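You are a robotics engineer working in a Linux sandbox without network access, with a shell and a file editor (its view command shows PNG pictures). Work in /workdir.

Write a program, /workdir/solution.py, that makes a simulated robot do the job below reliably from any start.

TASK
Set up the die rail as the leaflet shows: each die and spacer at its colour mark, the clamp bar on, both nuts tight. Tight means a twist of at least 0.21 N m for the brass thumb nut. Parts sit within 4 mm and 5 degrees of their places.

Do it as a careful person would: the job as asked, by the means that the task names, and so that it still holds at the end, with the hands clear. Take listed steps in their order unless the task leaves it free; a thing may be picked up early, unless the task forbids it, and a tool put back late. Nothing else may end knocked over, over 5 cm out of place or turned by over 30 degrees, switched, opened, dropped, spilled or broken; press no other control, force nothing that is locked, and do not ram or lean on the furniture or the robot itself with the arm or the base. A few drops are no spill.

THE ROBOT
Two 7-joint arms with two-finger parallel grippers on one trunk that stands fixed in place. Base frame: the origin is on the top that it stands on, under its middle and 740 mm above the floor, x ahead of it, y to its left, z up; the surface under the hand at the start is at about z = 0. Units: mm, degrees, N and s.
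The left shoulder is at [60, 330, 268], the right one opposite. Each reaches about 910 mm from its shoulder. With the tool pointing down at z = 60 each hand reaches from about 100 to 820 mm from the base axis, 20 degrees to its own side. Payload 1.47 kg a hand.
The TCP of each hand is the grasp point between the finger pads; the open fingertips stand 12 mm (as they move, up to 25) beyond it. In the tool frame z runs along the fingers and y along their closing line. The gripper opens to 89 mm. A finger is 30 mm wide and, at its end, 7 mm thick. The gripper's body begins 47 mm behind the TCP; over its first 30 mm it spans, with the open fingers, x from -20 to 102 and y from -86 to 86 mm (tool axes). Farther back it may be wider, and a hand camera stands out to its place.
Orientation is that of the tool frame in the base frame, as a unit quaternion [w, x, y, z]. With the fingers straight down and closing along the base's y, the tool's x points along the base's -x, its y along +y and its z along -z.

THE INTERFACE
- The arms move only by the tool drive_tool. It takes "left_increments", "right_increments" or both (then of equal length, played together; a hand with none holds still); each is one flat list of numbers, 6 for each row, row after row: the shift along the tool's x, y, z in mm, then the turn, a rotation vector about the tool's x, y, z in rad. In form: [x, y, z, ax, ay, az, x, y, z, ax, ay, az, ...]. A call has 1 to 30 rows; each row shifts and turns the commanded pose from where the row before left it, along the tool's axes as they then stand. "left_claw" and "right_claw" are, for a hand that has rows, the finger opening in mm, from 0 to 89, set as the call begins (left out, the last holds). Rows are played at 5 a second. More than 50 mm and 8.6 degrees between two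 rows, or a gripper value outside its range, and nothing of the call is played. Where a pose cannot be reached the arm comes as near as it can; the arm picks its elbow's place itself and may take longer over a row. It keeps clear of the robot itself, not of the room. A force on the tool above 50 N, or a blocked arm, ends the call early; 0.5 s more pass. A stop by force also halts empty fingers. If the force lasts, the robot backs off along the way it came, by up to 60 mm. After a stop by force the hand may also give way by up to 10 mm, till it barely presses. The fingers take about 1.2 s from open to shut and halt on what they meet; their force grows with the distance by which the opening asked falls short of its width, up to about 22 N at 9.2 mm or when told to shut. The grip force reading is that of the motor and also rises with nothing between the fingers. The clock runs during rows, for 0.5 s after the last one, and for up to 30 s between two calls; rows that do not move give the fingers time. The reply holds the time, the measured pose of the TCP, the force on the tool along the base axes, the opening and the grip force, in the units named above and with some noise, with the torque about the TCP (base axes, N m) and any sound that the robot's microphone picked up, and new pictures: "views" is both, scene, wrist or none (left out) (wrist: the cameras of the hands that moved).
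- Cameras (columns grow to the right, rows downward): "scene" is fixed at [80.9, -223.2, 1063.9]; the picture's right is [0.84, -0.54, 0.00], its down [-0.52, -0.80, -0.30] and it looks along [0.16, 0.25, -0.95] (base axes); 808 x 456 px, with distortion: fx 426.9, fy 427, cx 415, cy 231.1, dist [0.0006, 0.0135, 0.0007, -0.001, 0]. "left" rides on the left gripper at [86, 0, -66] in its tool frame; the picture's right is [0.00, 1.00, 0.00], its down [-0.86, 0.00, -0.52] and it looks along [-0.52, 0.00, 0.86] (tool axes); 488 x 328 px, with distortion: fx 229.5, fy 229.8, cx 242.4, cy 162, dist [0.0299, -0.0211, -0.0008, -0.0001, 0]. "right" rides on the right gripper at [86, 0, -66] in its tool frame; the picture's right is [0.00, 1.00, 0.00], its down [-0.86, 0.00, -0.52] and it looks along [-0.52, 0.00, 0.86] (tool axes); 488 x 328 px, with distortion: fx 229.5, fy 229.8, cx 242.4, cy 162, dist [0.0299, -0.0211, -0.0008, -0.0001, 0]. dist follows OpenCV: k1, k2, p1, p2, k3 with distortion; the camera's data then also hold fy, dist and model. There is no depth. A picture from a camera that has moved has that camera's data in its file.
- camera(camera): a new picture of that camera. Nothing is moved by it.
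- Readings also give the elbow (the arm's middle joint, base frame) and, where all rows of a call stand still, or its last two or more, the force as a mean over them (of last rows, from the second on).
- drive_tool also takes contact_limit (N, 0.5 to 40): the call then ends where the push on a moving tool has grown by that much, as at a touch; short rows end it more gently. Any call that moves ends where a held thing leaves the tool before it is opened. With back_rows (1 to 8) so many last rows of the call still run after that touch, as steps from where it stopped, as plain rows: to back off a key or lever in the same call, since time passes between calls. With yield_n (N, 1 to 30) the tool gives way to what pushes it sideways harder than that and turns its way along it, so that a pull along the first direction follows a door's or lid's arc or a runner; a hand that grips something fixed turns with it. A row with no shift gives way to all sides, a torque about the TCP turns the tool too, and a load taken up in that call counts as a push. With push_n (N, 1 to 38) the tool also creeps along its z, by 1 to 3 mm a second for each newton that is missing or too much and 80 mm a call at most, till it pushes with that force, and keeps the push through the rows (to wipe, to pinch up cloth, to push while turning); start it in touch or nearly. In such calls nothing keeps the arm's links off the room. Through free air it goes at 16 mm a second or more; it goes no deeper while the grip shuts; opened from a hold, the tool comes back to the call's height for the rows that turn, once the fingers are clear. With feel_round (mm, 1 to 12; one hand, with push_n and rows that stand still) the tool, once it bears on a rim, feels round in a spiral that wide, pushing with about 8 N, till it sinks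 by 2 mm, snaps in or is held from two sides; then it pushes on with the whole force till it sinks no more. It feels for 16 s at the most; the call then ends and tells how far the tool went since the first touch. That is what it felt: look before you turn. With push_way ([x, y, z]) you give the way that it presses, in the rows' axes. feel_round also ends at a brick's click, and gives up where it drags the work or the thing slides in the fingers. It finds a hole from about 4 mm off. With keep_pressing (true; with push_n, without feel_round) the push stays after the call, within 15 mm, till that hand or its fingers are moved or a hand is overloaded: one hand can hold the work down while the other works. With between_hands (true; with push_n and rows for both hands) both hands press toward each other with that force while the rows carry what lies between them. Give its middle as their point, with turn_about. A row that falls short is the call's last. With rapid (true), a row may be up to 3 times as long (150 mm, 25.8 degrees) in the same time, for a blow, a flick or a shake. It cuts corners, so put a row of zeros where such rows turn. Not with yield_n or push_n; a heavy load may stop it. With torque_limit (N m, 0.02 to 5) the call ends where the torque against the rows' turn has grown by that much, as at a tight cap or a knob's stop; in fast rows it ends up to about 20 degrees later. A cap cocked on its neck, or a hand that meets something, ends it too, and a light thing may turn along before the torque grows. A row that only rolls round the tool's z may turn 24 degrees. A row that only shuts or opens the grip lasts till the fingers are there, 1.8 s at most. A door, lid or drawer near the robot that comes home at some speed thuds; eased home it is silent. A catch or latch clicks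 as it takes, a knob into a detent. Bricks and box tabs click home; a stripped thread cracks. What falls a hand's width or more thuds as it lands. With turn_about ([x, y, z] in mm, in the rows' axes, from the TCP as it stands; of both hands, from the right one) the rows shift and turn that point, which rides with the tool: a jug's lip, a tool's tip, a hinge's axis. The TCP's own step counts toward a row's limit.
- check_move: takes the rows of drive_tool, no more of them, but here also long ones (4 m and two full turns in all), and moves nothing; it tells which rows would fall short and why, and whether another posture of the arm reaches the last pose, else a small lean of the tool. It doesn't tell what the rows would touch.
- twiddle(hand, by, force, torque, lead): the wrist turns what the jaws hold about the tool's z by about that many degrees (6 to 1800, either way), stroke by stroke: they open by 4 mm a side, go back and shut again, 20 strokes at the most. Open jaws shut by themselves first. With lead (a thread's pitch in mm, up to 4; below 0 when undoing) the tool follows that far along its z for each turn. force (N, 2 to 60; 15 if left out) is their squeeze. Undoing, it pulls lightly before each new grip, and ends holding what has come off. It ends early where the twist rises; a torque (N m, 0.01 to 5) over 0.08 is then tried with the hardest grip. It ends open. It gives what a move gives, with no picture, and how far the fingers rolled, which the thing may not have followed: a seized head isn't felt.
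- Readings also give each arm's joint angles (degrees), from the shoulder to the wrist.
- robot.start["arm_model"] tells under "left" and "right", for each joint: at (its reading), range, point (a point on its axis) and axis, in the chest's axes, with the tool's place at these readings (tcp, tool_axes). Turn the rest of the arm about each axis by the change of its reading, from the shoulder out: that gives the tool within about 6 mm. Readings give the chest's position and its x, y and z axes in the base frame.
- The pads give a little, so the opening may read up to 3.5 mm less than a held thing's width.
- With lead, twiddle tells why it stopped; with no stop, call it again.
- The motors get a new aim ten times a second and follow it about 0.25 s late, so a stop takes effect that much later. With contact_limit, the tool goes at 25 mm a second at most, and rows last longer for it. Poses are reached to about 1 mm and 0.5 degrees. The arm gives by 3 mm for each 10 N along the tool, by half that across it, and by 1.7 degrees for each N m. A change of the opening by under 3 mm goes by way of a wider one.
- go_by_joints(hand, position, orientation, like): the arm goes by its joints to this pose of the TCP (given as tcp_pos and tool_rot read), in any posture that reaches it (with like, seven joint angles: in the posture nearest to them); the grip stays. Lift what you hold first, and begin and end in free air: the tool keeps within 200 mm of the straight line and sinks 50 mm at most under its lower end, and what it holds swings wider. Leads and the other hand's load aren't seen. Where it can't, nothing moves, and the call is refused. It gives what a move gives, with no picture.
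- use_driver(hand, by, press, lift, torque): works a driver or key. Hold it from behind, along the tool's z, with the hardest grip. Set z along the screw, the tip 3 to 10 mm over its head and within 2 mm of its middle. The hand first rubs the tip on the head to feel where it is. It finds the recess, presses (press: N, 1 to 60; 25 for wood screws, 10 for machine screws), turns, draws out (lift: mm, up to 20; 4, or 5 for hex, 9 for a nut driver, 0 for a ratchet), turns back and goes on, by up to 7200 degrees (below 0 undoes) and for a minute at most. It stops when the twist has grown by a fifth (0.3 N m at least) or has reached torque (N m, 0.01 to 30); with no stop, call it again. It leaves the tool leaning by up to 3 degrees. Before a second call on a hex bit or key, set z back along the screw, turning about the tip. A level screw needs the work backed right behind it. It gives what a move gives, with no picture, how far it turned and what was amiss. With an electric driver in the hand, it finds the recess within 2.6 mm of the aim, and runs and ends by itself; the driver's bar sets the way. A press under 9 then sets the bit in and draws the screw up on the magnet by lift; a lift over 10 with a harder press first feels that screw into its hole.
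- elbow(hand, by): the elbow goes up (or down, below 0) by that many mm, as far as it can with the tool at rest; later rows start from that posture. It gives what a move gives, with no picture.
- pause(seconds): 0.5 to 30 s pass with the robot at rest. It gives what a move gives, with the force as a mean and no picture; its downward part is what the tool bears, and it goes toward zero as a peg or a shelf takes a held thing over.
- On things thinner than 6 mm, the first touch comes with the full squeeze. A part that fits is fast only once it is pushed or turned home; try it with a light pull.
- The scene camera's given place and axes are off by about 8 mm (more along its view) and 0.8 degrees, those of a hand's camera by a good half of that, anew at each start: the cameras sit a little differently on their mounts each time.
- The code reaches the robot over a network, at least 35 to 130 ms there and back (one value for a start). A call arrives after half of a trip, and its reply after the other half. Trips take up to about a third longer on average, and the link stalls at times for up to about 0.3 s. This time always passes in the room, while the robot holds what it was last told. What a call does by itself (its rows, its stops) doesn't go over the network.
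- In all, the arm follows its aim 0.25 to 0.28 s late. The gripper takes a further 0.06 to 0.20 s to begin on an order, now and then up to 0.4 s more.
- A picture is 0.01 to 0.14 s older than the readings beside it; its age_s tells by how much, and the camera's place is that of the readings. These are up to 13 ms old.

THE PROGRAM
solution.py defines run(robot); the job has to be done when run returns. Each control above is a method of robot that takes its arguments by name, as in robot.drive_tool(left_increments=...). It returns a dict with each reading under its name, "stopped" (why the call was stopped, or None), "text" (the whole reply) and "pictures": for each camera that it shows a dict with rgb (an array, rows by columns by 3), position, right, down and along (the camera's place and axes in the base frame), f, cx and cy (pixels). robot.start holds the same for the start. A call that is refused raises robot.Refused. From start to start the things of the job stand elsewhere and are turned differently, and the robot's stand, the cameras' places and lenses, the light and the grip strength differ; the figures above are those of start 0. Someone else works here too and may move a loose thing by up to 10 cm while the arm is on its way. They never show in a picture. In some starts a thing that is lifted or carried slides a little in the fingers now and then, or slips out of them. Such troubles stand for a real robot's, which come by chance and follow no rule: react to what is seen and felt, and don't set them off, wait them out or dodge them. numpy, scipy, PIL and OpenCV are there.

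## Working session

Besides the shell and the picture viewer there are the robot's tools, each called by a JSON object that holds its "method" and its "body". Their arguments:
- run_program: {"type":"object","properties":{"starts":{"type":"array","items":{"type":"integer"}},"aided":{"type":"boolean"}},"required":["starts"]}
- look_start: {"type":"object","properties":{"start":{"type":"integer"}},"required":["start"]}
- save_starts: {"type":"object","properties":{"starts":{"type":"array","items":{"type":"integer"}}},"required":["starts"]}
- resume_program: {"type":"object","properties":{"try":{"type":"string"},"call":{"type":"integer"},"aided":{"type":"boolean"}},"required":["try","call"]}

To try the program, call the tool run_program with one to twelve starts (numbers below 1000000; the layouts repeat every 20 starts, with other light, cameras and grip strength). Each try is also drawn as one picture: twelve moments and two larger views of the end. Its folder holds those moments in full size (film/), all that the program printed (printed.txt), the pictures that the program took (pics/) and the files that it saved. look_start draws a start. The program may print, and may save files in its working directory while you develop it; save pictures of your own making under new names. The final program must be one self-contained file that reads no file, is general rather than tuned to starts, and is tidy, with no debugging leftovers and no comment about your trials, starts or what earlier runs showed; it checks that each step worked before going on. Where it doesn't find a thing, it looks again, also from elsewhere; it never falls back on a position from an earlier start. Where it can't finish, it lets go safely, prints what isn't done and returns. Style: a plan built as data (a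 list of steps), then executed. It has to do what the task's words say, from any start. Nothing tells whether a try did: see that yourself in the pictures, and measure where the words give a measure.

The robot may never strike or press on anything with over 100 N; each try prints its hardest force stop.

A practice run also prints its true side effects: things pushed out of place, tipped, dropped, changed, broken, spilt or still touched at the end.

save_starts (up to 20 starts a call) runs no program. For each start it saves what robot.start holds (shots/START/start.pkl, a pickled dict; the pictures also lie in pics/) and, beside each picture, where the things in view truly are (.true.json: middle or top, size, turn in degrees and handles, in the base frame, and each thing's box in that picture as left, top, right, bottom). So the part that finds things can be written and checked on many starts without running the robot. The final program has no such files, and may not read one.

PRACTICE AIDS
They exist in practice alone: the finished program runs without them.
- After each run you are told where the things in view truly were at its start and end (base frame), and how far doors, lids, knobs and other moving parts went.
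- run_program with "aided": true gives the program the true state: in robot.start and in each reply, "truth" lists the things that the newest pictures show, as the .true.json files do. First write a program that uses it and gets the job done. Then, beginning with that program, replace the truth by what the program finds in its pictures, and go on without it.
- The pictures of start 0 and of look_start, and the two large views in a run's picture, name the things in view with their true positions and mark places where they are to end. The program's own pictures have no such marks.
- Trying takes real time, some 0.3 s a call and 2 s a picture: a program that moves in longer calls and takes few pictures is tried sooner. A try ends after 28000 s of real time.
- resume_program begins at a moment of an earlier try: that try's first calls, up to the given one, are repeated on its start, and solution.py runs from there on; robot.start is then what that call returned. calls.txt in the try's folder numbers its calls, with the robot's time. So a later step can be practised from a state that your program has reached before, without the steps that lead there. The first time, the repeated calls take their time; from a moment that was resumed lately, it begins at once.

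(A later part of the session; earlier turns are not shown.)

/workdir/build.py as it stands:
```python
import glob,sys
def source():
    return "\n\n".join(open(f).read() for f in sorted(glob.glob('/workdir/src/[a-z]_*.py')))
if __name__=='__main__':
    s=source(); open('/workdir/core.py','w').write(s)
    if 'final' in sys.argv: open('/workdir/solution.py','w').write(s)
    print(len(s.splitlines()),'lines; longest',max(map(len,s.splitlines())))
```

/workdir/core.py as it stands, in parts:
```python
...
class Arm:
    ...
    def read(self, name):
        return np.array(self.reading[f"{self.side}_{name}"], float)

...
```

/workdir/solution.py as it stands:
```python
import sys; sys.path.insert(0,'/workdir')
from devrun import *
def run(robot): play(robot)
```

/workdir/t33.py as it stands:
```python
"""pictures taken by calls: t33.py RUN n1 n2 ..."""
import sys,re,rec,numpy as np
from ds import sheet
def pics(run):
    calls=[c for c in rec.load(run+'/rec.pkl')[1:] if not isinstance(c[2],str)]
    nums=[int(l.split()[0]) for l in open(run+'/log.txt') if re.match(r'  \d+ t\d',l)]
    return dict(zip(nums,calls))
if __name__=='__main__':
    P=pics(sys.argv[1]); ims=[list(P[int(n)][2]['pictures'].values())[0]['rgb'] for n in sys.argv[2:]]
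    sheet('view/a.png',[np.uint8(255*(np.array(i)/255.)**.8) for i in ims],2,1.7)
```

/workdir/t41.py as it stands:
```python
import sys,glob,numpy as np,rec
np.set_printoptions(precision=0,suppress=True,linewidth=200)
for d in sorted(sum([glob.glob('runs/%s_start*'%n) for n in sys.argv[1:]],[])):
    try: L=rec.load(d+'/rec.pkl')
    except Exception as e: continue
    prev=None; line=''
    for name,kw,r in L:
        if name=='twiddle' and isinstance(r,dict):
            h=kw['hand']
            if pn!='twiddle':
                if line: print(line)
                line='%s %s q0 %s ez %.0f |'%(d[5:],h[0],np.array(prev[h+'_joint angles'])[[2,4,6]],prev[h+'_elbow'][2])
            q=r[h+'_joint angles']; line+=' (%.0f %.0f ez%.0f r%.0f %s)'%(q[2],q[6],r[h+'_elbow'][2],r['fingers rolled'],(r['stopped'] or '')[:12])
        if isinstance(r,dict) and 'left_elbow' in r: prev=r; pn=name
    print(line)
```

```bash
cd /workdir; for d in runs/044_start*; do echo == $d; grep -E "TROUBLE|REFUSED|SLID|GONE|DRIFT|SECOND|\[\]" $d/log.txt | grep -v "clamp bar at" | cut -c1-220; done; python3 t41.py 044
```

```text
== runs/044_start101
== runs/044_start102
   REFUSED go_by_joints right position=[161.5, -202.1, 124.0] it found no way there; nothing moved [ 25. -75.  34. 177.  31.  79. 117.]
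SLID rot [-0.  0.  0.] shift [-0.02 -0.    6.3 ] blue die at [324.4 209.2 111.2] yaw 89.8 lean 0.2 | err [-0.6 -0.8 -0.8] dyaw -0.2 tilt 0
TROUBLE the fingers did not close on the spacer as expected ['seat', 'fetch', 'take', 'take']
SLID rot [-0. -0. -0.] shift [ 0.01 -0.    2.7 ] spacer at [324.6 136.4 109.1] yaw 90.2 lean 0.2 | err [-0.4  0.4  0.1] dyaw 0.2 tilt 0
SLID rot [-0. -5. -0.] shift [0.07 0.   0.99] thumb nut at [429.8 559.1 105.4] yaw -30.1 lean 85.1 | err [ 4.8  8.1 -0.6] dyaw 0.9 tilt 90
SLID rot [-0. -4. -0.] shift [-1.15  0.   -0.45] thumb nut at [425.6 552.9 108. ] yaw 148.6 lean 94.9 | err [-0.4 -0.1  1. ] dyaw 1.6 tilt 91
   REFUSED go_by_joints left position=[439.2, 544.0, 124.6] it found no way there; nothing moved [ -8.  16.  -0. 123. -48.  72. 140.]
== runs/044_start104
   REFUSED go_by_joints right position=[387.0, -592.5, 119.6] it found no way there; nothing moved [-49.  14.  -1. 169. -20. -60.  -1.]
   REFUSED go_by_joints right position=[482.7, -551.1, 99.1] it found no way there; nothing moved [-28.   7.  -4. 154. -15. -17. -27.]
TROUBLE the green die slipped out of the fingers ['seat', 'fetch', 'carry', 'hover', 'travel', 'swing', 'call']
OFFSET 0.0 SECOND LOOK green die at [ 325.  -140.8   40. ] yaw 90.0 lean 0.0 | err [-0.   0.2  0. ] dyaw -0.0 tilt 0
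TROUBLE the yellow die slipped out of the fingers ['seat', 'fetch', 'take', 'take', 'move', 'glide', 'drive', 'call']
SLID rot [ 0.  2. -0.] shift [ 0.27 -0.    3.88] purple die at [ 325.9 -241.6  114.6] yaw -89.7 lean 2.0 | err [-0.1 -0.6  0.6] dyaw 0.3 tilt 0
SLID rot [0. 2. 0.] shift [0.59 0.   4.67] purple die at [ 325.4 -241.    40.4] yaw -90.0 lean 1.7 | err [ 0.4 -1.  -0.6] dyaw 0.0 tilt 2
== runs/044_start106
== runs/044_start109
GONE green die at [94.8 99.3 26.2] yaw 44.1 lean 0.0 | err [-50.2  21.3   2.2] dyaw 10.1 tilt 34 area 0.42 vote -0.96
TROUBLE no longer in its place: green die ['seat', 'fetch', 'take', 'take', 'check_round']
SLID rot [ 0. -0.  0.] shift [-0.  -0.   5.3] yellow die at [ 275.1 -257.4  112.9] yaw -89.9 lean 0.2 | err [ 0.1 -0.4 -0.1] dyaw 0.1 tilt 0
== runs/044_start111
OFFSET 0.0 SECOND LOOK green die at [ 324.6 -241.8   40. ] yaw 90.0 lean 0.0 | err [-0.4 -0.8  0. ] dyaw 0.0 tilt 0
== runs/044_start112
SLID rot [-0. -0.  0.] shift [-0. -0.  5.] blue die at [324.5 209.6 112.7] yaw -89.8 lean 0.2 | err [ 0.5 -0.4 -0.3] dyaw 0.2 tilt 0
SLID rot [ 0. -0.  0.] shift [-0.47 -0.   13.  ] white die at [484.3 316.6 104.6] yaw 178.2 lean 0.2 | err [1.3 0.6 1.6] dyaw 0.2 tilt 1
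TROUBLE the green die slipped out of the fingers ['seat', 'fetch', 'carry', 'hover', 'travel', 'swing', 'call']
TROUBLE the green die slipped out of the fingers ['seat', 'fetch', 'take', 'take', 'move', 'glide', 'drive', 'call']
   REFUSED go_by_joints left position=[579.3, -341.5, 118.2] it found no way there; nothing moved [ 30.  74.  33.  54. -77.   1.  41.]
TROUBLE the green die slipped out of the fingers ['seat', 'fetch', 'take', 'take', 'move', 'glide', 'drive', 'call']
SLID rot [ 0. -0.  0.] shift [-0.  -0.   2.6] yellow die at [324.7  -7.6 115.4] yaw 90.0 lean 0.1 | err [-0.3 -0.6 -0.6] dyaw -0.0 tilt 0
SLID rot [0. 0. 0.] shift [1.19 0.   3.5 ] purple die at [350.2 329.4 112.7] yaw 5.2 lean 33.7 | err [ 0.2  0.4 -1.3] dyaw 0.2 tilt 36
GONE thumb nut at [ 430.6 -100.1   10.9] yaw -168.7 lean 0.0 | err [ 0.6 -0.1 -0.1] dyaw -11.7 tilt 0 area 0.51 vote -0.96
TROUBLE no longer in its place: thumb nut ['screw_nut', 'put_nut_on', 'fetch', 'take', 'take', 'check_round']
== runs/044_start118
SLID rot [-0. -1.  0.] shift [ 1.88  0.   -3.61] yellow die at [325.  -10.1 121.3] yaw 90.1 lean 1.0 | err [-0.  -2.1  3.3] dyaw 0.1 tilt 0
SLID rot [ 0. -0.  0.] shift [-0.01 -0.   -3.3 ] purple die at [419.8 424.  121.3] yaw 99.4 lean 0.2 | err [-0.2 -1.   2.3] dyaw 0.4 tilt 0
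044_start101 r q0 [  2.  -1. -22.] ez 481 | (-15 151 ez476 r720 ) (-15 152 ez479 r720 ) (-11 154 ez478 r720 ) (21 2 ez473 r10 the twist at)
044_start101 l q0 [ 3. -0.  2.] ez 517 | (50 -156 ez490 r720 ) (53 -153 ez483 r720 ) (54 -152 ez481 r720 ) (21 15 ez511 r45 the twist at)
044_start102 r q0 [ 0.  0. 98.] ez 434 | (1 98 ez443 r720 ) (1 98 ez440 r720 ) (0 99 ez442 r720 ) (-3 116 ez437 r11 the twist at)
044_start102 l q0 [ 2. -1. 91.] ez 538 | (35 -77 ez533 r720 ) (38 -75 ez531 r720 ) (40 -74 ez526 r720 ) (43 -90 ez522 r11 the twist at)
044_start104 r q0 [  1.   1. -61.] ez 545 | (-28 111 ez536 r720 ) (-70 175 ez494 r569 ) (-22 21 ez540 r720 ) (-31 124 ez535 r142 the twist at)
044_start104 l q0 [  4.  -2. -23.] ez 424 | (14 -18 ez428 r720 ) (16 -17 ez422 r720 ) (17 -16 ez422 r720 ) (20 -33 ez418 r11 the twist at)
044_start106 r q0 [  2.  -1. -18.] ez 489 | (-13 157 ez490 r720 ) (-10 157 ez487 r720 ) (-12 157 ez484 r720 ) (21 4 ez482 r1 the twist at)
044_start106 l q0 [  1.  -0. -25.] ez 529 | (26 -16 ez526 r720 ) (29 -14 ez524 r720 ) (30 -13 ez521 r720 ) (34 -32 ez518 r10 the twist at)
044_start109 r q0 [ 5. -1. 93.] ez 557 | (20 94 ez557 r720 ) (25 97 ez556 r720 ) (25 97 ez556 r720 ) (26 92 ez556 r45 the twist at)
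044_start109 l q0 [ 62. -59.  33.] ez 331 | (41 -154 ez353 r720 ) (36 -155 ez359 r720 ) (35 -156 ez360 r720 ) (11 -3 ez369 r11 the twist at)
044_start111 r q0 [ 4. -1. 83.] ez 558 | (20 85 ez562 r720 ) (24 85 ez557 r720 ) (24 86 ez561 r720 ) (24 83 ez561 r45 the twist at)
044_start111 r q0 [ -1.  -1. -45.] ez 547 | (28 118 ez540 r720 ) (24 120 ez546 r720 ) (22 121 ez548 r720 ) (26 136 ez545 r11 the twist at)
044_start112 r q0 [  3.  -3. -79.] ez 444 | (-10 96 ez437 r720 ) (-3 100 ez438 r720 ) (-1 101 ez435 r720 ) (-3 111 ez434 r1 the twist at)
044_start112 r q0 [ 2.  0. 14.] ez 565 | (14 10 ez565 r720 ) (61 176 ez556 r720 ) (65 175 ez554 r720 ) (31 -0 ez563 r42 the twist at)
044_start118 r q0 [  2.  -2. -21.] ez 440 | (-15 152 ez437 r720 ) (-12 154 ez433 r720 ) (-12 163 ez433 r431 ) (5 77 ez436 r300 the twist at)
044_start118 r q0 [  2.   2. -48.] ez 566 | (32 124 ez564 r720 ) (52 119 ez558 r720 ) (45 122 ez560 r720 ) (51 151 ez561 r21 the twist at)
```

```bash
cd /workdir; awk '/STEP seat \(4,\)/,/STEP seat \(5,\)/' runs/044_start112/log.txt | grep -E "^(TAKE|TROUBLE|held|SLID|DOWN|IDENT|GONE)|claw=0|w0\.|w1?[0-9]\.[0-9] " | cut -c1-240
```

```text
TAKE green die at [148.9 217.6  25.8] yaw 3.8 lean 0.0 | err [-0.1  0.6 -0.2] dyaw 0.8 tilt 0 right c6.9 w35 open[51 51] lean 30>30 g[ 0.   9.2 15.1] goal [ 510. -460.    0.]
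  252 t507 [0.0+3.5] drive r right=[0.0, 0.0, 0.0, 0.0, 0.0, 0.0] right_claw=0.0 -> [149.2, 214.1, 36.3] F[1.1, -0.9, 0.0] w34.6 g27.8   
held green die at [149.5 218.4 117.3] yaw 3.7 lean 0.2 | err [-0.5  0.4  0.3] dyaw 0.7 tilt 0
held green die at [ 510.6 -460.1  117.7] yaw 90.1 lean 0.3 | err [-0.4 -0.1  0.7] dyaw 0.1 tilt 0
DOWN 0.8 in rail [549.7  185.86   0.79]
IDENT [ 510. -460.   26.] green die -> ['green die at [ 511.2 -459.6   25.8] yaw 90.2 lean 0.0 | err [ 0.2  0.4 -0.2] dyaw 0.2 tilt 0']
TAKE green die at [ 511.2 -459.6   25.8] yaw 90.2 lean 0.0 | err [ 0.2  0.4 -0.2] dyaw 0.2 tilt 0 right c2.6 w24 open[40 40] lean 0>0 g[-0.  0. 24.] goal [324.69  55.84  14.  ]
  273 t561 [0.0+3.1] drive r right=[0.0, 0.0, 0.0, 0.0, 0.0, 0.0] right_claw=0.0 -> [511.3, -459.5, 48.7] F[-0.6, -0.2, 0.4] w23.9 g28.2   
held green die at [ 511.4 -458.7  117.1] yaw 89.8 lean 0.3 | err [-0.6 -0.7  0.1] dyaw -0.2 tilt 0
  277 t568 [0.5+3.5] go_by r position=[324.7, 56.1, 140.8] -> [333.8, 49.4, 140.5] F[-1.1, 1.3, -0.5] w0.1 g22.7 7.0 stopped (right hand): the held thing left the tool; the commanded pose is now the measured one 
TROUBLE the green die slipped out of the fingers ['seat', 'fetch', 'carry', 'hover', 'travel', 'swing', 'call']
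IDENT [ 579. -191.   28.] green die -> ['green die at [ 576.6 -187.3   17.7] yaw -165.3 lean 102.8 | err [ 0.6 -0.3 -0.3] dyaw -0.3 tilt 103']
TAKE green die at [ 576.6 -187.3   17.7] yaw -165.3 lean 102.8 | err [ 0.6 -0.3 -0.3] dyaw -0.3 tilt 103 right c11.8 w52 open[63 59] lean 32>60 g[-1.7  2.1 26. ] goal [ 523.   -437.48   17.5 ]
  308 t643 [0.0+2.7] drive r right=[0.0, 0.0, 0.0, 0.0, 0.0, 0.0] right_claw=0.0 -> [566.1, -185.1, 38.9] F[0.5, 0.0, 0.2] w52.1 g27.3   
  310 t647 [0.0+2.1] drive r right=[-37.1, -17.4, -65.7, -0.0, 0.0, -0.0] -> [565.9, -185.9, 126.6] F[-0.2, -0.3, -0.4] w0.0 g22.4  stopped in row 8 (right hand): the held thing left the tool; the commanded pose is now the measured one 
TROUBLE the green die slipped out of the fingers ['seat', 'fetch', 'take', 'take', 'move', 'glide', 'drive', 'call']
IDENT [ 575. -184.   26.] green die -> ['green die at [ 575.4 -180.9   17.4] yaw -164.7 lean 102.6 | err [ 0.4  0.1 -0.6] dyaw 0.3 tilt 103']
TAKE green die at [ 575.4 -180.9   17.4] yaw -164.7 lean 102.6 | err [ 0.4  0.1 -0.6] dyaw 0.3 tilt 103 left c13.3 w52 open[63 59] lean 32>60 g[-1.7  2.1 26. ] goal [ 612.52 -347.     17.5 ]
  330 t692 [0.0+3.0] drive l left=[0.0, 0.0, 0.0, 0.0, 0.0, 0.0] left_claw=0.0 -> [565.5, -177.9, 38.5] F[0.3, -1.1, 0.3] w52.0 g27.6   
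held green die at [ 575.7 -181.6  109.2] yaw -164.9 lean 102.9 | err [-0.3  0.4 -0.8] dyaw 0.1 tilt 103
held green die at [ 589.8 -359.5  109.3] yaw -61.9 lean 90.0 | err [-0.2 -0.5  0.3] dyaw 17.1 tilt 90
DOWN 0.2 in rail [437.7  288.74  17.72]
IDENT [ 590. -360.   18.] green die -> ['green die at [ 590.9 -359.8   17.5] yaw 21.6 lean 90.6 | err [-0.1  0.2 -0.5] dyaw -8.4 tilt 90']
TAKE green die at [ 590.9 -359.8   17.5] yaw 21.6 lean 90.6 | err [-0.1  0.2 -0.5] dyaw -8.4 tilt 90 right c8.6 w24 open[40 40] lean 30>59 g[ 0.3 -0.  34.5] goal [ 570. -400.    0.]
  355 t759 [0.0+3.2] drive r right=[0.0, 0.0, 0.0, 0.0, 0.0, 0.0] right_claw=0.0 -> [572.2, -370.5, 38.2] F[0.7, 0.5, -0.6] w24.0 g27.8   
  357 t763 [0.0+3.8] drive r right=[-38.8, 0.2, -66.1, -0.0, -0.0, -0.0] -> [573.0, -370.9, 130.2] F[-0.3, -0.5, 0.5] w0.3 g23.1  stopped in row 8 (right hand): the held thing left the tool; the commanded pose is now the measured one 
TROUBLE the green die slipped out of the fingers ['seat', 'fetch', 'take', 'take', 'move', 'glide', 'drive', 'call']
IDENT [ 594. -358.   28.] green die -> ['green die at [ 592.8 -358.4   17.3] yaw 54.3 lean 90.4 | err [-0.2 -0.4 -0.7] dyaw 24.3 tilt 90']
TAKE green die at [ 592.8 -358.4   17.3] yaw 54.3 lean 90.4 | err [-0.2 -0.4 -0.7] dyaw 24.3 tilt 90 right c9.5 w24 open[40 40] lean 45>45 g[ 0.7  0.  32.4] goal [ 570. -400.    0.]
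  372 t803 [0.0+3.4] drive r right=[0.0, 0.0, 0.0, 0.0, 0.0, 0.0] right_claw=0.0 -> [573.1, -370.2, 34.1] F[0.7, 0.0, 0.6] w24.1 g27.6   
held green die at [ 591.2 -357.9  109.4] yaw 7.9 lean 90.8 | err [ 0.2  0.1 -0.6] dyaw -7.1 tilt 90
held green die at [ 570.  -399.8  117.7] yaw -149.8 lean 0.3 | err [ 0.   0.2 -0.3] dyaw 0.2 tilt 0
DOWN 0.0 in rail [490.2  245.44   0.02]
IDENT [ 570. -400.   26.] green die -> ['green die at [ 570.4 -399.1   25.6] yaw 30.2 lean 0.0 | err [ 0.4 -0.1 -0.4] dyaw 0.2 tilt 0']
TAKE green die at [ 570.4 -399.1   25.6] yaw 30.2 lean 0.0 | err [ 0.4 -0.1 -0.4] dyaw 0.2 tilt 0 right c4.1 w24 open[40 40] lean 0>0 g[-0.  0. 24.] goal [324.69  55.84  14.  ]
  392 t852 [0.0+2.8] drive r right=[0.0, 0.0, 0.0, 0.0, 0.0, 0.0] right_claw=0.0 -> [570.5, -399.1, 50.0] F[1.3, -0.5, -0.3] w24.1 g28.0   
held green die at [ 570.7 -397.9  118.2] yaw 30.1 lean 0.0 | err [-0.3  0.1  0.2] dyaw 0.1 tilt 0
held green die at [325.   56.2 117.4] yaw -89.8 lean 0.3 | err [ 0.   0.2 -0.6] dyaw 0.2 tilt 0
DOWN -0.1 in rail [34.28  0.48 13.91]
```

```bash
cd /workdir; grep -B12 -A28 "did not close" runs/044_start102/log.txt | cut -c1-230
```

```text
  123 t369 [0.0+1.4] drive l left=[-0.0, 0.0, -15.0, 0.0, 0.0, -0.0] left_claw=89.0 -> [324.7, 166.6, 126.8] F[-0.4, 0.8, 0.1] w88.8 g0.0   
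  124 t370 [0.0+2.3] drive l left=[0.0, 0.0, 0.0, 0.0, 0.0, 0.0] views=wrist -> [324.5, 166.7, 126.4] F[0.2, 1.0, -0.2] w88.8 g0.2   
OFFSET 0.0 white die at [324.7 168.   40. ] yaw 90.0 lean 0.0 | err [-0.3 -1.   0. ] dyaw 0.0 tilt 0
SEATED [0.05 0.   0.  ] white die at [324.7 168.   40. ] yaw 90.0 lean 0.0 | err [-0.3 -1.   0. ] dyaw 0.0 tilt 0
STEP seat (2,) 3
  125 t374 [0.5+3.8] go_by l position=[350.0, 630.0, 320.0] -> [350.0, 630.6, 320.0] F[-1.0, 0.5, -0.3] w88.8 g0.1 1.0  
TAKE spacer at [407.1 486.1  20.7] yaw 59.1 lean 0.0 | err [0.1 0.1 0.7] dyaw 0.1 tilt 0 left c3.2 w24 open[40 35] lean 0>0 g[ 0. -0. 24.] goal [324.66 136.54  14.  ]
  126 t379 [4.9+4.6] go_by l position=[407.1, 486.1, 109.6] -> [407.4, 486.1, 110.3] F[-1.0, -0.1, -1.1] w88.8 g0.1 1.0  
  127 t381 [0.0+2.0] drive l left=[-0.0, -0.0, 15.0, 0.0, 0.0, -0.0] contact_limit=6 left_claw=40.0 -> [407.5, 486.1, 94.7] F[-1.0, 0.7, 0.4] w40.4 g0.1   
  128 t381 [0.0+1.9] drive l left=[0.0, 0.0, 0.0, 0.0, 0.0, 0.0] views=wrist -> [407.5, 486.1, 94.8] F[-0.3, 0.3, 0.3] w40.4 g0.0   
  129 t385 [0.8+4.2] drive l left=[0.0, 0.2, 45.1, 0.0, -0.0, 0.4] contact_limit=6 -> [407.5, 486.3, 49.8] F[-0.5, -0.2, -0.7] w40.4 g0.1   
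  130 t387 [0.0+2.6] drive l left=[0.0, 0.0, 0.0, 0.0, 0.0, 0.0] left_claw=0.0 -> [407.5, 486.3, 49.8] F[0.8, -0.4, 0.4] w0.1 g20.7   
TROUBLE the fingers did not close on the spacer as expected ['seat', 'fetch', 'take', 'take']
  131 t389 [0.0+2.0] drive l left=[0.0, 0.0, 0.0, 0.0, 0.0, 0.0] left_claw=8.1 -> [407.4, 486.3, 49.7] F[-0.2, 0.1, -0.1] w8.2 g0.0   
  132 t392 [0.0+3.9] drive l left=[0.0, 0.0, -45.0, 0.0, 0.0, 0.0] contact_limit=8 -> [406.4, 486.0, 93.7] F[0.8, -0.2, -0.6] w8.2 g0.0   
  133 t394 [0.0+2.1] drive l left=[0.0, 0.0, -15.0, 0.0, 0.0, 0.0] left_claw=89.0 -> [406.0, 486.5, 109.1] F[0.8, 0.2, -0.3] w89.0 g0.1   
  134 t395 [0.1+1.4] go_by l position=[436.6, 536.8, 194.0] -> [436.7, 537.3, 194.2] F[-0.9, 0.7, -0.1] w89.0 g0.2 3.0  
  135 t396 [0.0+1.9] drive l left=[0.0, 0.0, 0.0, 0.0, 0.0, 0.0] views=wrist -> [436.9, 537.2, 194.3] F[-0.3, 0.0, -0.2] w89.0 g0.0   
  136 t399 [0.1+3.7] go_by l position=[422.5, 429.3, 194.0] -> [423.3, 429.3, 194.2] F[0.0, -0.1, -0.2] w89.0 g0.0 3.0  
  137 t400 [0.0+2.0] drive l left=[0.0, 0.0, 0.0, 0.0, 0.0, 0.0] views=wrist -> [423.4, 429.5, 194.2] F[0.5, 0.3, 0.6] w89.0 g0.1   
  138 t402 [0.5+1.9] go_by l position=[394.0, 548.9, 118.0] -> [392.9, 548.8, 117.0] F[-1.0, -0.7, -0.5] w89.0 g0.1 2.0  
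  139 t403 [0.0+2.0] drive l left=[0.0, 0.0, 0.0, 0.0, 0.0, 0.0] views=wrist -> [394.1, 549.0, 118.3] F[0.2, 0.5, -0.2] w89.0 g0.0   
  140 t406 [0.1+4.3] go_by l position=[395.7, 561.3, 118.0] -> [396.0, 561.8, 117.7] F[0.5, -0.1, -0.3] w89.0 g0.1 1.0  
  141 t407 [0.0+2.1] drive l left=[0.0, 0.0, 0.0, 0.0, 0.0, 0.0] views=wrist -> [395.9, 561.8, 117.7] F[0.6, 0.6, -0.4] w89.0 g0.0   
IDENT [392. 555.  21.] spacer -> ['spacer at [391.  555.2  20.7] yaw -118.0 lean 0.0 | err [-0.   0.2  0.7] dyaw 0.0 tilt 0']
  142 t410 [1.3+3.3] go_by l position=[350.0, 630.0, 320.0] -> [349.8, 630.4, 320.1] F[0.4, 0.1, -0.2] w89.0 g0.0 1.0  
TAKE spacer at [ 415.1 -220.3   30.1] yaw 92.0 lean 0.0 | err [ 0.1 -0.3  0.1] dyaw 0.0 tilt 0 right c3.1 w24 open[40 35] lean 0>0 g[ 0. -0. 21.] goal [324.66 136.54  14.  ]
  143 t415 [2.4+4.8] go_by r position=[415.1, -220.3, 116.0] -> [414.4, -219.9, 115.6] F[-0.1, 0.8, -0.3] w88.8 g0.1 1.0  
  144 t417 [0.0+2.1] drive r right=[-0.0, -0.0, 15.0, -0.0, -0.0, 0.0] contact_limit=6 right_claw=40.0 -> [414.8, -220.2, 101.3] F[0.1, -1.9, 0.1] w40.1 g0.0   
  145 t418 [0.0+2.0] drive r right=[0.0, 0.0, 0.0, 0.0, 0.0, 0.0] views=wrist -> [414.9, -220.1, 101.4] F[-0.3, -0.1, -0.3] w40.1 g0.0   
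  146 t421 [0.6+3.8] drive r right=[-0.2, -0.0, 45.2, -0.0, -0.0, 0.1] contact_limit=6 -> [415.8, -220.1, 56.3] F[-1.0, 0.2, 0.2] w40.1 g0.0   
  147 t423 [0.0+3.2] drive r right=[0.0, 0.0, 0.0, 0.0, 0.0, 0.0] right_claw=0.0 -> [415.8, -220.1, 56.4] F[0.8, 1.2, 0.6] w24.2 g27.8   
  148 t426 [0.0+3.6] drive r right=[-0.0, 0.0, -15.0, -0.0, -0.0, -0.0] contact_limit=18 -> [415.8, -220.7, 70.4] F[0.4, 0.9, -0.3] w24.2 g27.6   
  149 t428 [0.0+3.4] drive r right=[-0.0, 0.0, -67.6, -0.0, -0.0, -0.0] -> [414.7, -220.8, 139.7] F[0.0, -0.2, 0.0] w24.2 g27.8   
  150 t428 [0.0+2.4] drive r right=[0.0, 0.0, 0.0, 0.0, 0.0, 0.0] views=wrist -> [414.7, -220.8, 139.6] F[0.0, -0.3, -1.2] w24.2 g28.3   
held spacer at [ 414.7 -221.2  113.2] yaw 91.9 lean 0.1 | err [-0.3 -0.2 -0.8] dyaw -0.1 tilt 0
  151 t431 [0.1+4.6] go_by r position=[324.7, 136.9, 138.4] -> [325.0, 135.9, 138.1] F[-0.7, 0.9, -0.2] w24.2 g28.0 2.0  
  152 t433 [0.0+3.6] drive r right=[0.0, 0.0, 0.0, 0.0, 0.0, 0.0] views=wrist -> [324.5, 136.9, 138.2] F[0.5, 0.6, -1.0] w24.2 g28.5   
SLID rot [-0. -0. -0.] shift [ 0.01 -0.    2.7 ] spacer at [324.6 136.4 109.1] yaw 90.2 lean 0.2 | err [-0.4  0.4  0.1] dyaw 0.2 tilt 0
  153 t435 [0.2+2.8] drive r right=[-0.0, 0.0, 17.3, 0.0, 0.0, 0.0] -> [323.6, 136.7, 121.0] F[-1.3, -0.1, -0.2] w24.2 g27.5   
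  154 t437 [0.0+4.6] drive r right=[0.0, 0.0, 38.0, 0.0, 0.0, -0.0] contact_limit=5 -> [324.3, 136.8, 82.3] F[-0.2, -0.9, -1.3] w24.2 g28.0   
```

```bash
cd /workdir; python3 t33.py runs/044_start102 128 135; grep -B3 -A8 "stopped in row 8" runs/044_start104/log.txt runs/043_start80/log.txt runs/043_start97/log.txt | grep -E "held thing left" | cut -c1-220; grep -h "held thing left" runs/04[34]*/log.txt | cut -c1-200
```

```text
runs/044_start104/log.txt:  484 t928 [0.0+3.1] drive l left=[0.0, 0.0, -76.7, 0.0, 0.0, -0.0] -> [160.1, -59.0, 139.0] F[0.1, 0.4, -0.1] w0.0 g21.3  stopped in row 8 (left hand): the held thing left the tool; the command
runs/043_start80/log.txt:  367 t709 [0.0+1.8] drive r right=[-0.0, -0.0, -76.6, -0.0, 0.0, -0.0] -> [308.5, -404.4, 138.4] F[-0.5, -0.6, 0.5] w0.5 g22.7  stopped in row 8 (right hand): the held thing left the tool; the c
runs/043_start97/log.txt:  287 t558 [0.0+1.7] drive r right=[-0.0, -0.0, -77.1, 0.0, 0.0, 0.0] -> [172.0, 57.8, 141.5] F[-1.1, 0.3, -0.1] w0.1 g21.9  stopped in row 8 (right hand): the held thing left the tool; the comma
  367 t709 [0.0+1.8] drive r right=[-0.0, -0.0, -76.6, -0.0, 0.0, -0.0] -> [308.5, -404.4, 138.4] F[-0.5, -0.6, 0.5] w0.5 g22.7  stopped in row 8 (right hand): the held thing left the tool; the comman
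  287 t558 [0.0+1.7] drive r right=[-0.0, -0.0, -77.1, 0.0, 0.0, 0.0] -> [172.0, 57.8, 141.5] F[-1.1, 0.3, -0.1] w0.1 g21.9  stopped in row 8 (right hand): the held thing left the tool; the commanded 
  281 t610 [0.6+2.9] go_by r position=[325.0, -144.8, 140.2] -> [325.8, -146.2, 140.0] F[-0.5, 0.5, -0.6] w0.0 g22.4 1.0 stopped (right hand): the held thing left the tool; the commanded pose is now t
  484 t928 [0.0+3.1] drive l left=[0.0, 0.0, -76.7, 0.0, 0.0, -0.0] -> [160.1, -59.0, 139.0] F[0.1, 0.4, -0.1] w0.0 g21.3  stopped in row 8 (left hand): the held thing left the tool; the commanded pos
  277 t568 [0.5+3.5] go_by r position=[324.7, 56.1, 140.8] -> [333.8, 49.4, 140.5] F[-1.1, 1.3, -0.5] w0.1 g22.7 7.0 stopped (right hand): the held thing left the tool; the commanded pose is now the m
  310 t647 [0.0+2.1] drive r right=[-37.1, -17.4, -65.7, -0.0, 0.0, -0.0] -> [565.9, -185.9, 126.6] F[-0.2, -0.3, -0.4] w0.0 g22.4  stopped in row 8 (right hand): the held thing left the tool; the com
  357 t763 [0.0+3.8] drive r right=[-38.8, 0.2, -66.1, -0.0, -0.0, -0.0] -> [573.0, -370.9, 130.2] F[-0.3, -0.5, 0.5] w0.3 g23.1  stopped in row 8 (right hand): the held thing left the tool; the comma
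```

View /workdir/view/a.png

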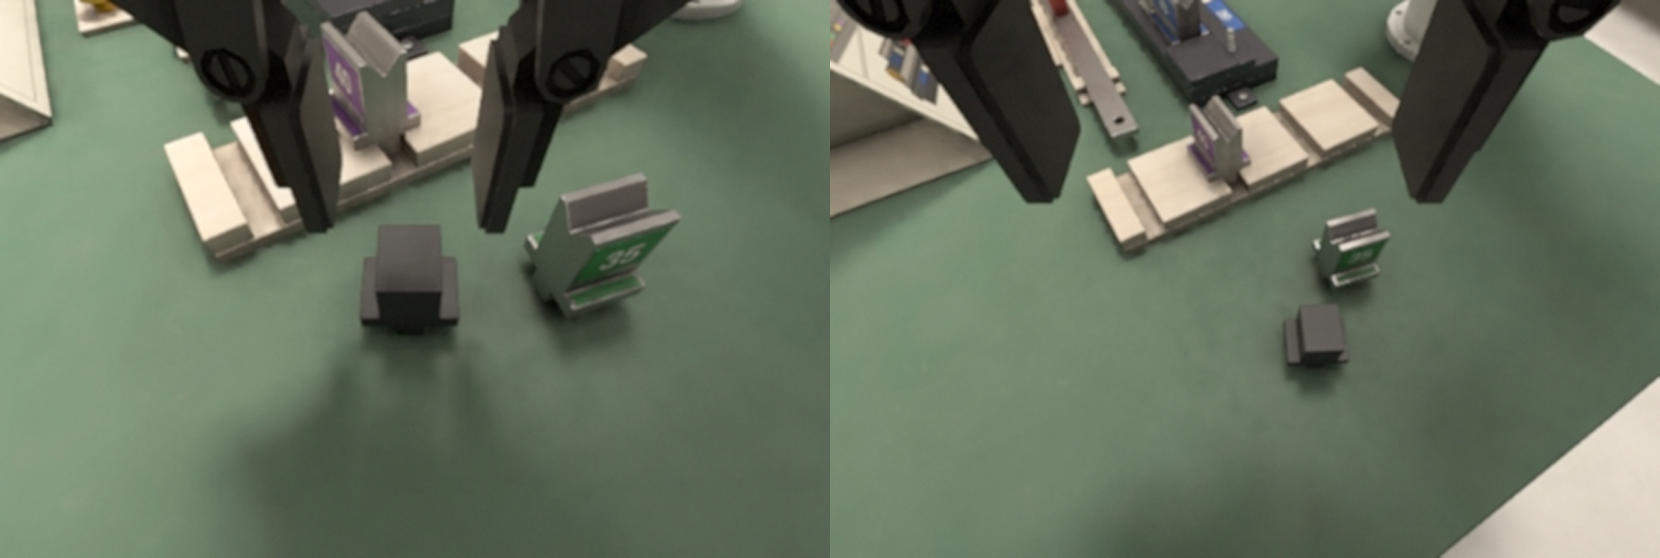

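```bash
cd /workdir; python3 build.py final; python3 - <<'E'
import ast,re,collections
s=open('/workdir/solution.py').read(); t=ast.parse(s)
words=collections.Counter(re.findall(r'[A-Za-z_]\w*',s))
defs=[n.name for n in ast.walk(t) if isinstance(n,(ast.FunctionDef,ast.ClassDef))]
defs+=[x.id for n in t.body if isinstance(n,ast.Assign) for tg in n.targets for x in ast.walk(tg) if isinstance(x,ast.Name)]
defs+=[a.asname or a.name for n in t.body if isinstance(n,(ast.Import,ast.ImportFrom)) for a in n.names]
print('used once only:',[d for d in defs if words[d]<2])
for f in ast.walk(t):
    if isinstance(f,ast.FunctionDef):
        names=[n for n in ast.walk(f) if isinstance(n,ast.Name)]
        st={n.id for n in names if isinstance(n.ctx,ast.Store)}|{a.arg for a in f.args.args}
        ld={n.id for n in names if isinstance(n.ctx,ast.Load)}
        u=st-ld-{'_','self'}
        if u: print(f.name,u)
E
grep -nE "open\(|truth|pickle|np\.(load|save)|imwrite|imread|print\(|start [0-9]|trial run|debug|TODO" solution.py; grep -n "#" solution.py | grep -v "# ---" | cut -c1-170; md5sum solution.py; cp solution.py tmp/final_v2.py
```

```text
1854 lines; longest 120
used once only: ['run']
1841:            print(f"{words}: {setback}")
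1849:            print("Not done: " + "; ".join(words for words, *_ in PLAN[number:]))
1854:    print("The die rail is set up.")
240:BODY, FLANGE, TANG, SHOULDER = 12.0, 20.0, 10.0, 18.0   # a die's half widths; its flange's foot and top
244:SEAT, WALL, STUD_TOP = 24.0, 32.0, 50.0                 # heights on the rail
305:    pose: np.ndarray = None     # None while its place is not known
306:    views: tuple = ()           # close pictures that show it at this place
307:    fitted: bool = False        # it has been put on the rail
388:        self.housing = shoulder + 12 * Z + np.outer((-53, 53), self.axes[1])    # the shoulder motor's two ends
447:        self.joints_before = self.joints                    # as its last call began
448:        self.trail = []                                     # the joint angles at which its swings began
449:        self.load, self.hold, self.width = None, None, 0    # the held thing, its pose in the tool frame, its width
567:BODY_GIVES = 1.5, 14, 28        # the body's model is cautious, and the robot guards itself: a tight way may cut into it
705:# How each material looks next to the mat: clusters of (share, middle, spread) in the logarithms of
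706:# red over green, blue over green and brightness. Upright steel and black faces mirror the mat.
1095:ON_TABLE = np.eye(6)[2:5]       # the steps that leave a thing standing as it does
1168:# For the left hand, mirrored for the right: (x, y, yaw, pitch) of looks at the table, and
1169:# (x on the rail, yaw, pitch, distance) of looks at the rail.
1172:CONVINCING = 0.42               # a shape in its true pose agrees with the pictures better than this
1173:UNMISTAKABLE = 0.65             # no wrong shape agrees this well, save the white die: its label looks like steel
1351:CRUISE = 92.0                   # the height at which hands and their loads are clear of the low things
1352:AWKWARD = 12.0                  # the cost of a way that is worth avoiding
1353:STEEPEST = 62.0                 # how far a hand may lean from the vertical
1361:        closings = [np.eye(4), turn(Z, 90), turn(X, 90)][:{NUT: 1, BAR: 2}.get(shape)]    # across, along, foot to top
1408:    grip: np.ndarray            # the tool's pose in the thing's frame
1411:    openings: tuple             # of the fingers, as they come and as they leave
1412:    joints: tuple               # of the arm, at the thing and at the goal
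1420:        self.failed = []        # arms, and poses of their tools, where a try did not work
1678:TWIST, LEAST_TWIST = 0.28, 0.23     # N m; a nut is tight from 0.21 on
1679:PITCH, THREAD = 1.25, 2300          # mm for each turn; degrees from the stud's tip down to the bar
1680:PLAY = 2.0                          # mm that a camera may be off when it checks a fitted part
1689:        self.row, self.nuts = [], {}    # the parts in the slot, in their order; the nuts on the studs
1708:        if abs(offsets[best]) <= PLAY:      # the arm is more exact than the camera
1823:SETBACKS = Trouble, ValueError, IndexError      # the last two come from pictures that leave a fit without data
e9ac8153221db594511beb87af686bda  solution.py
```

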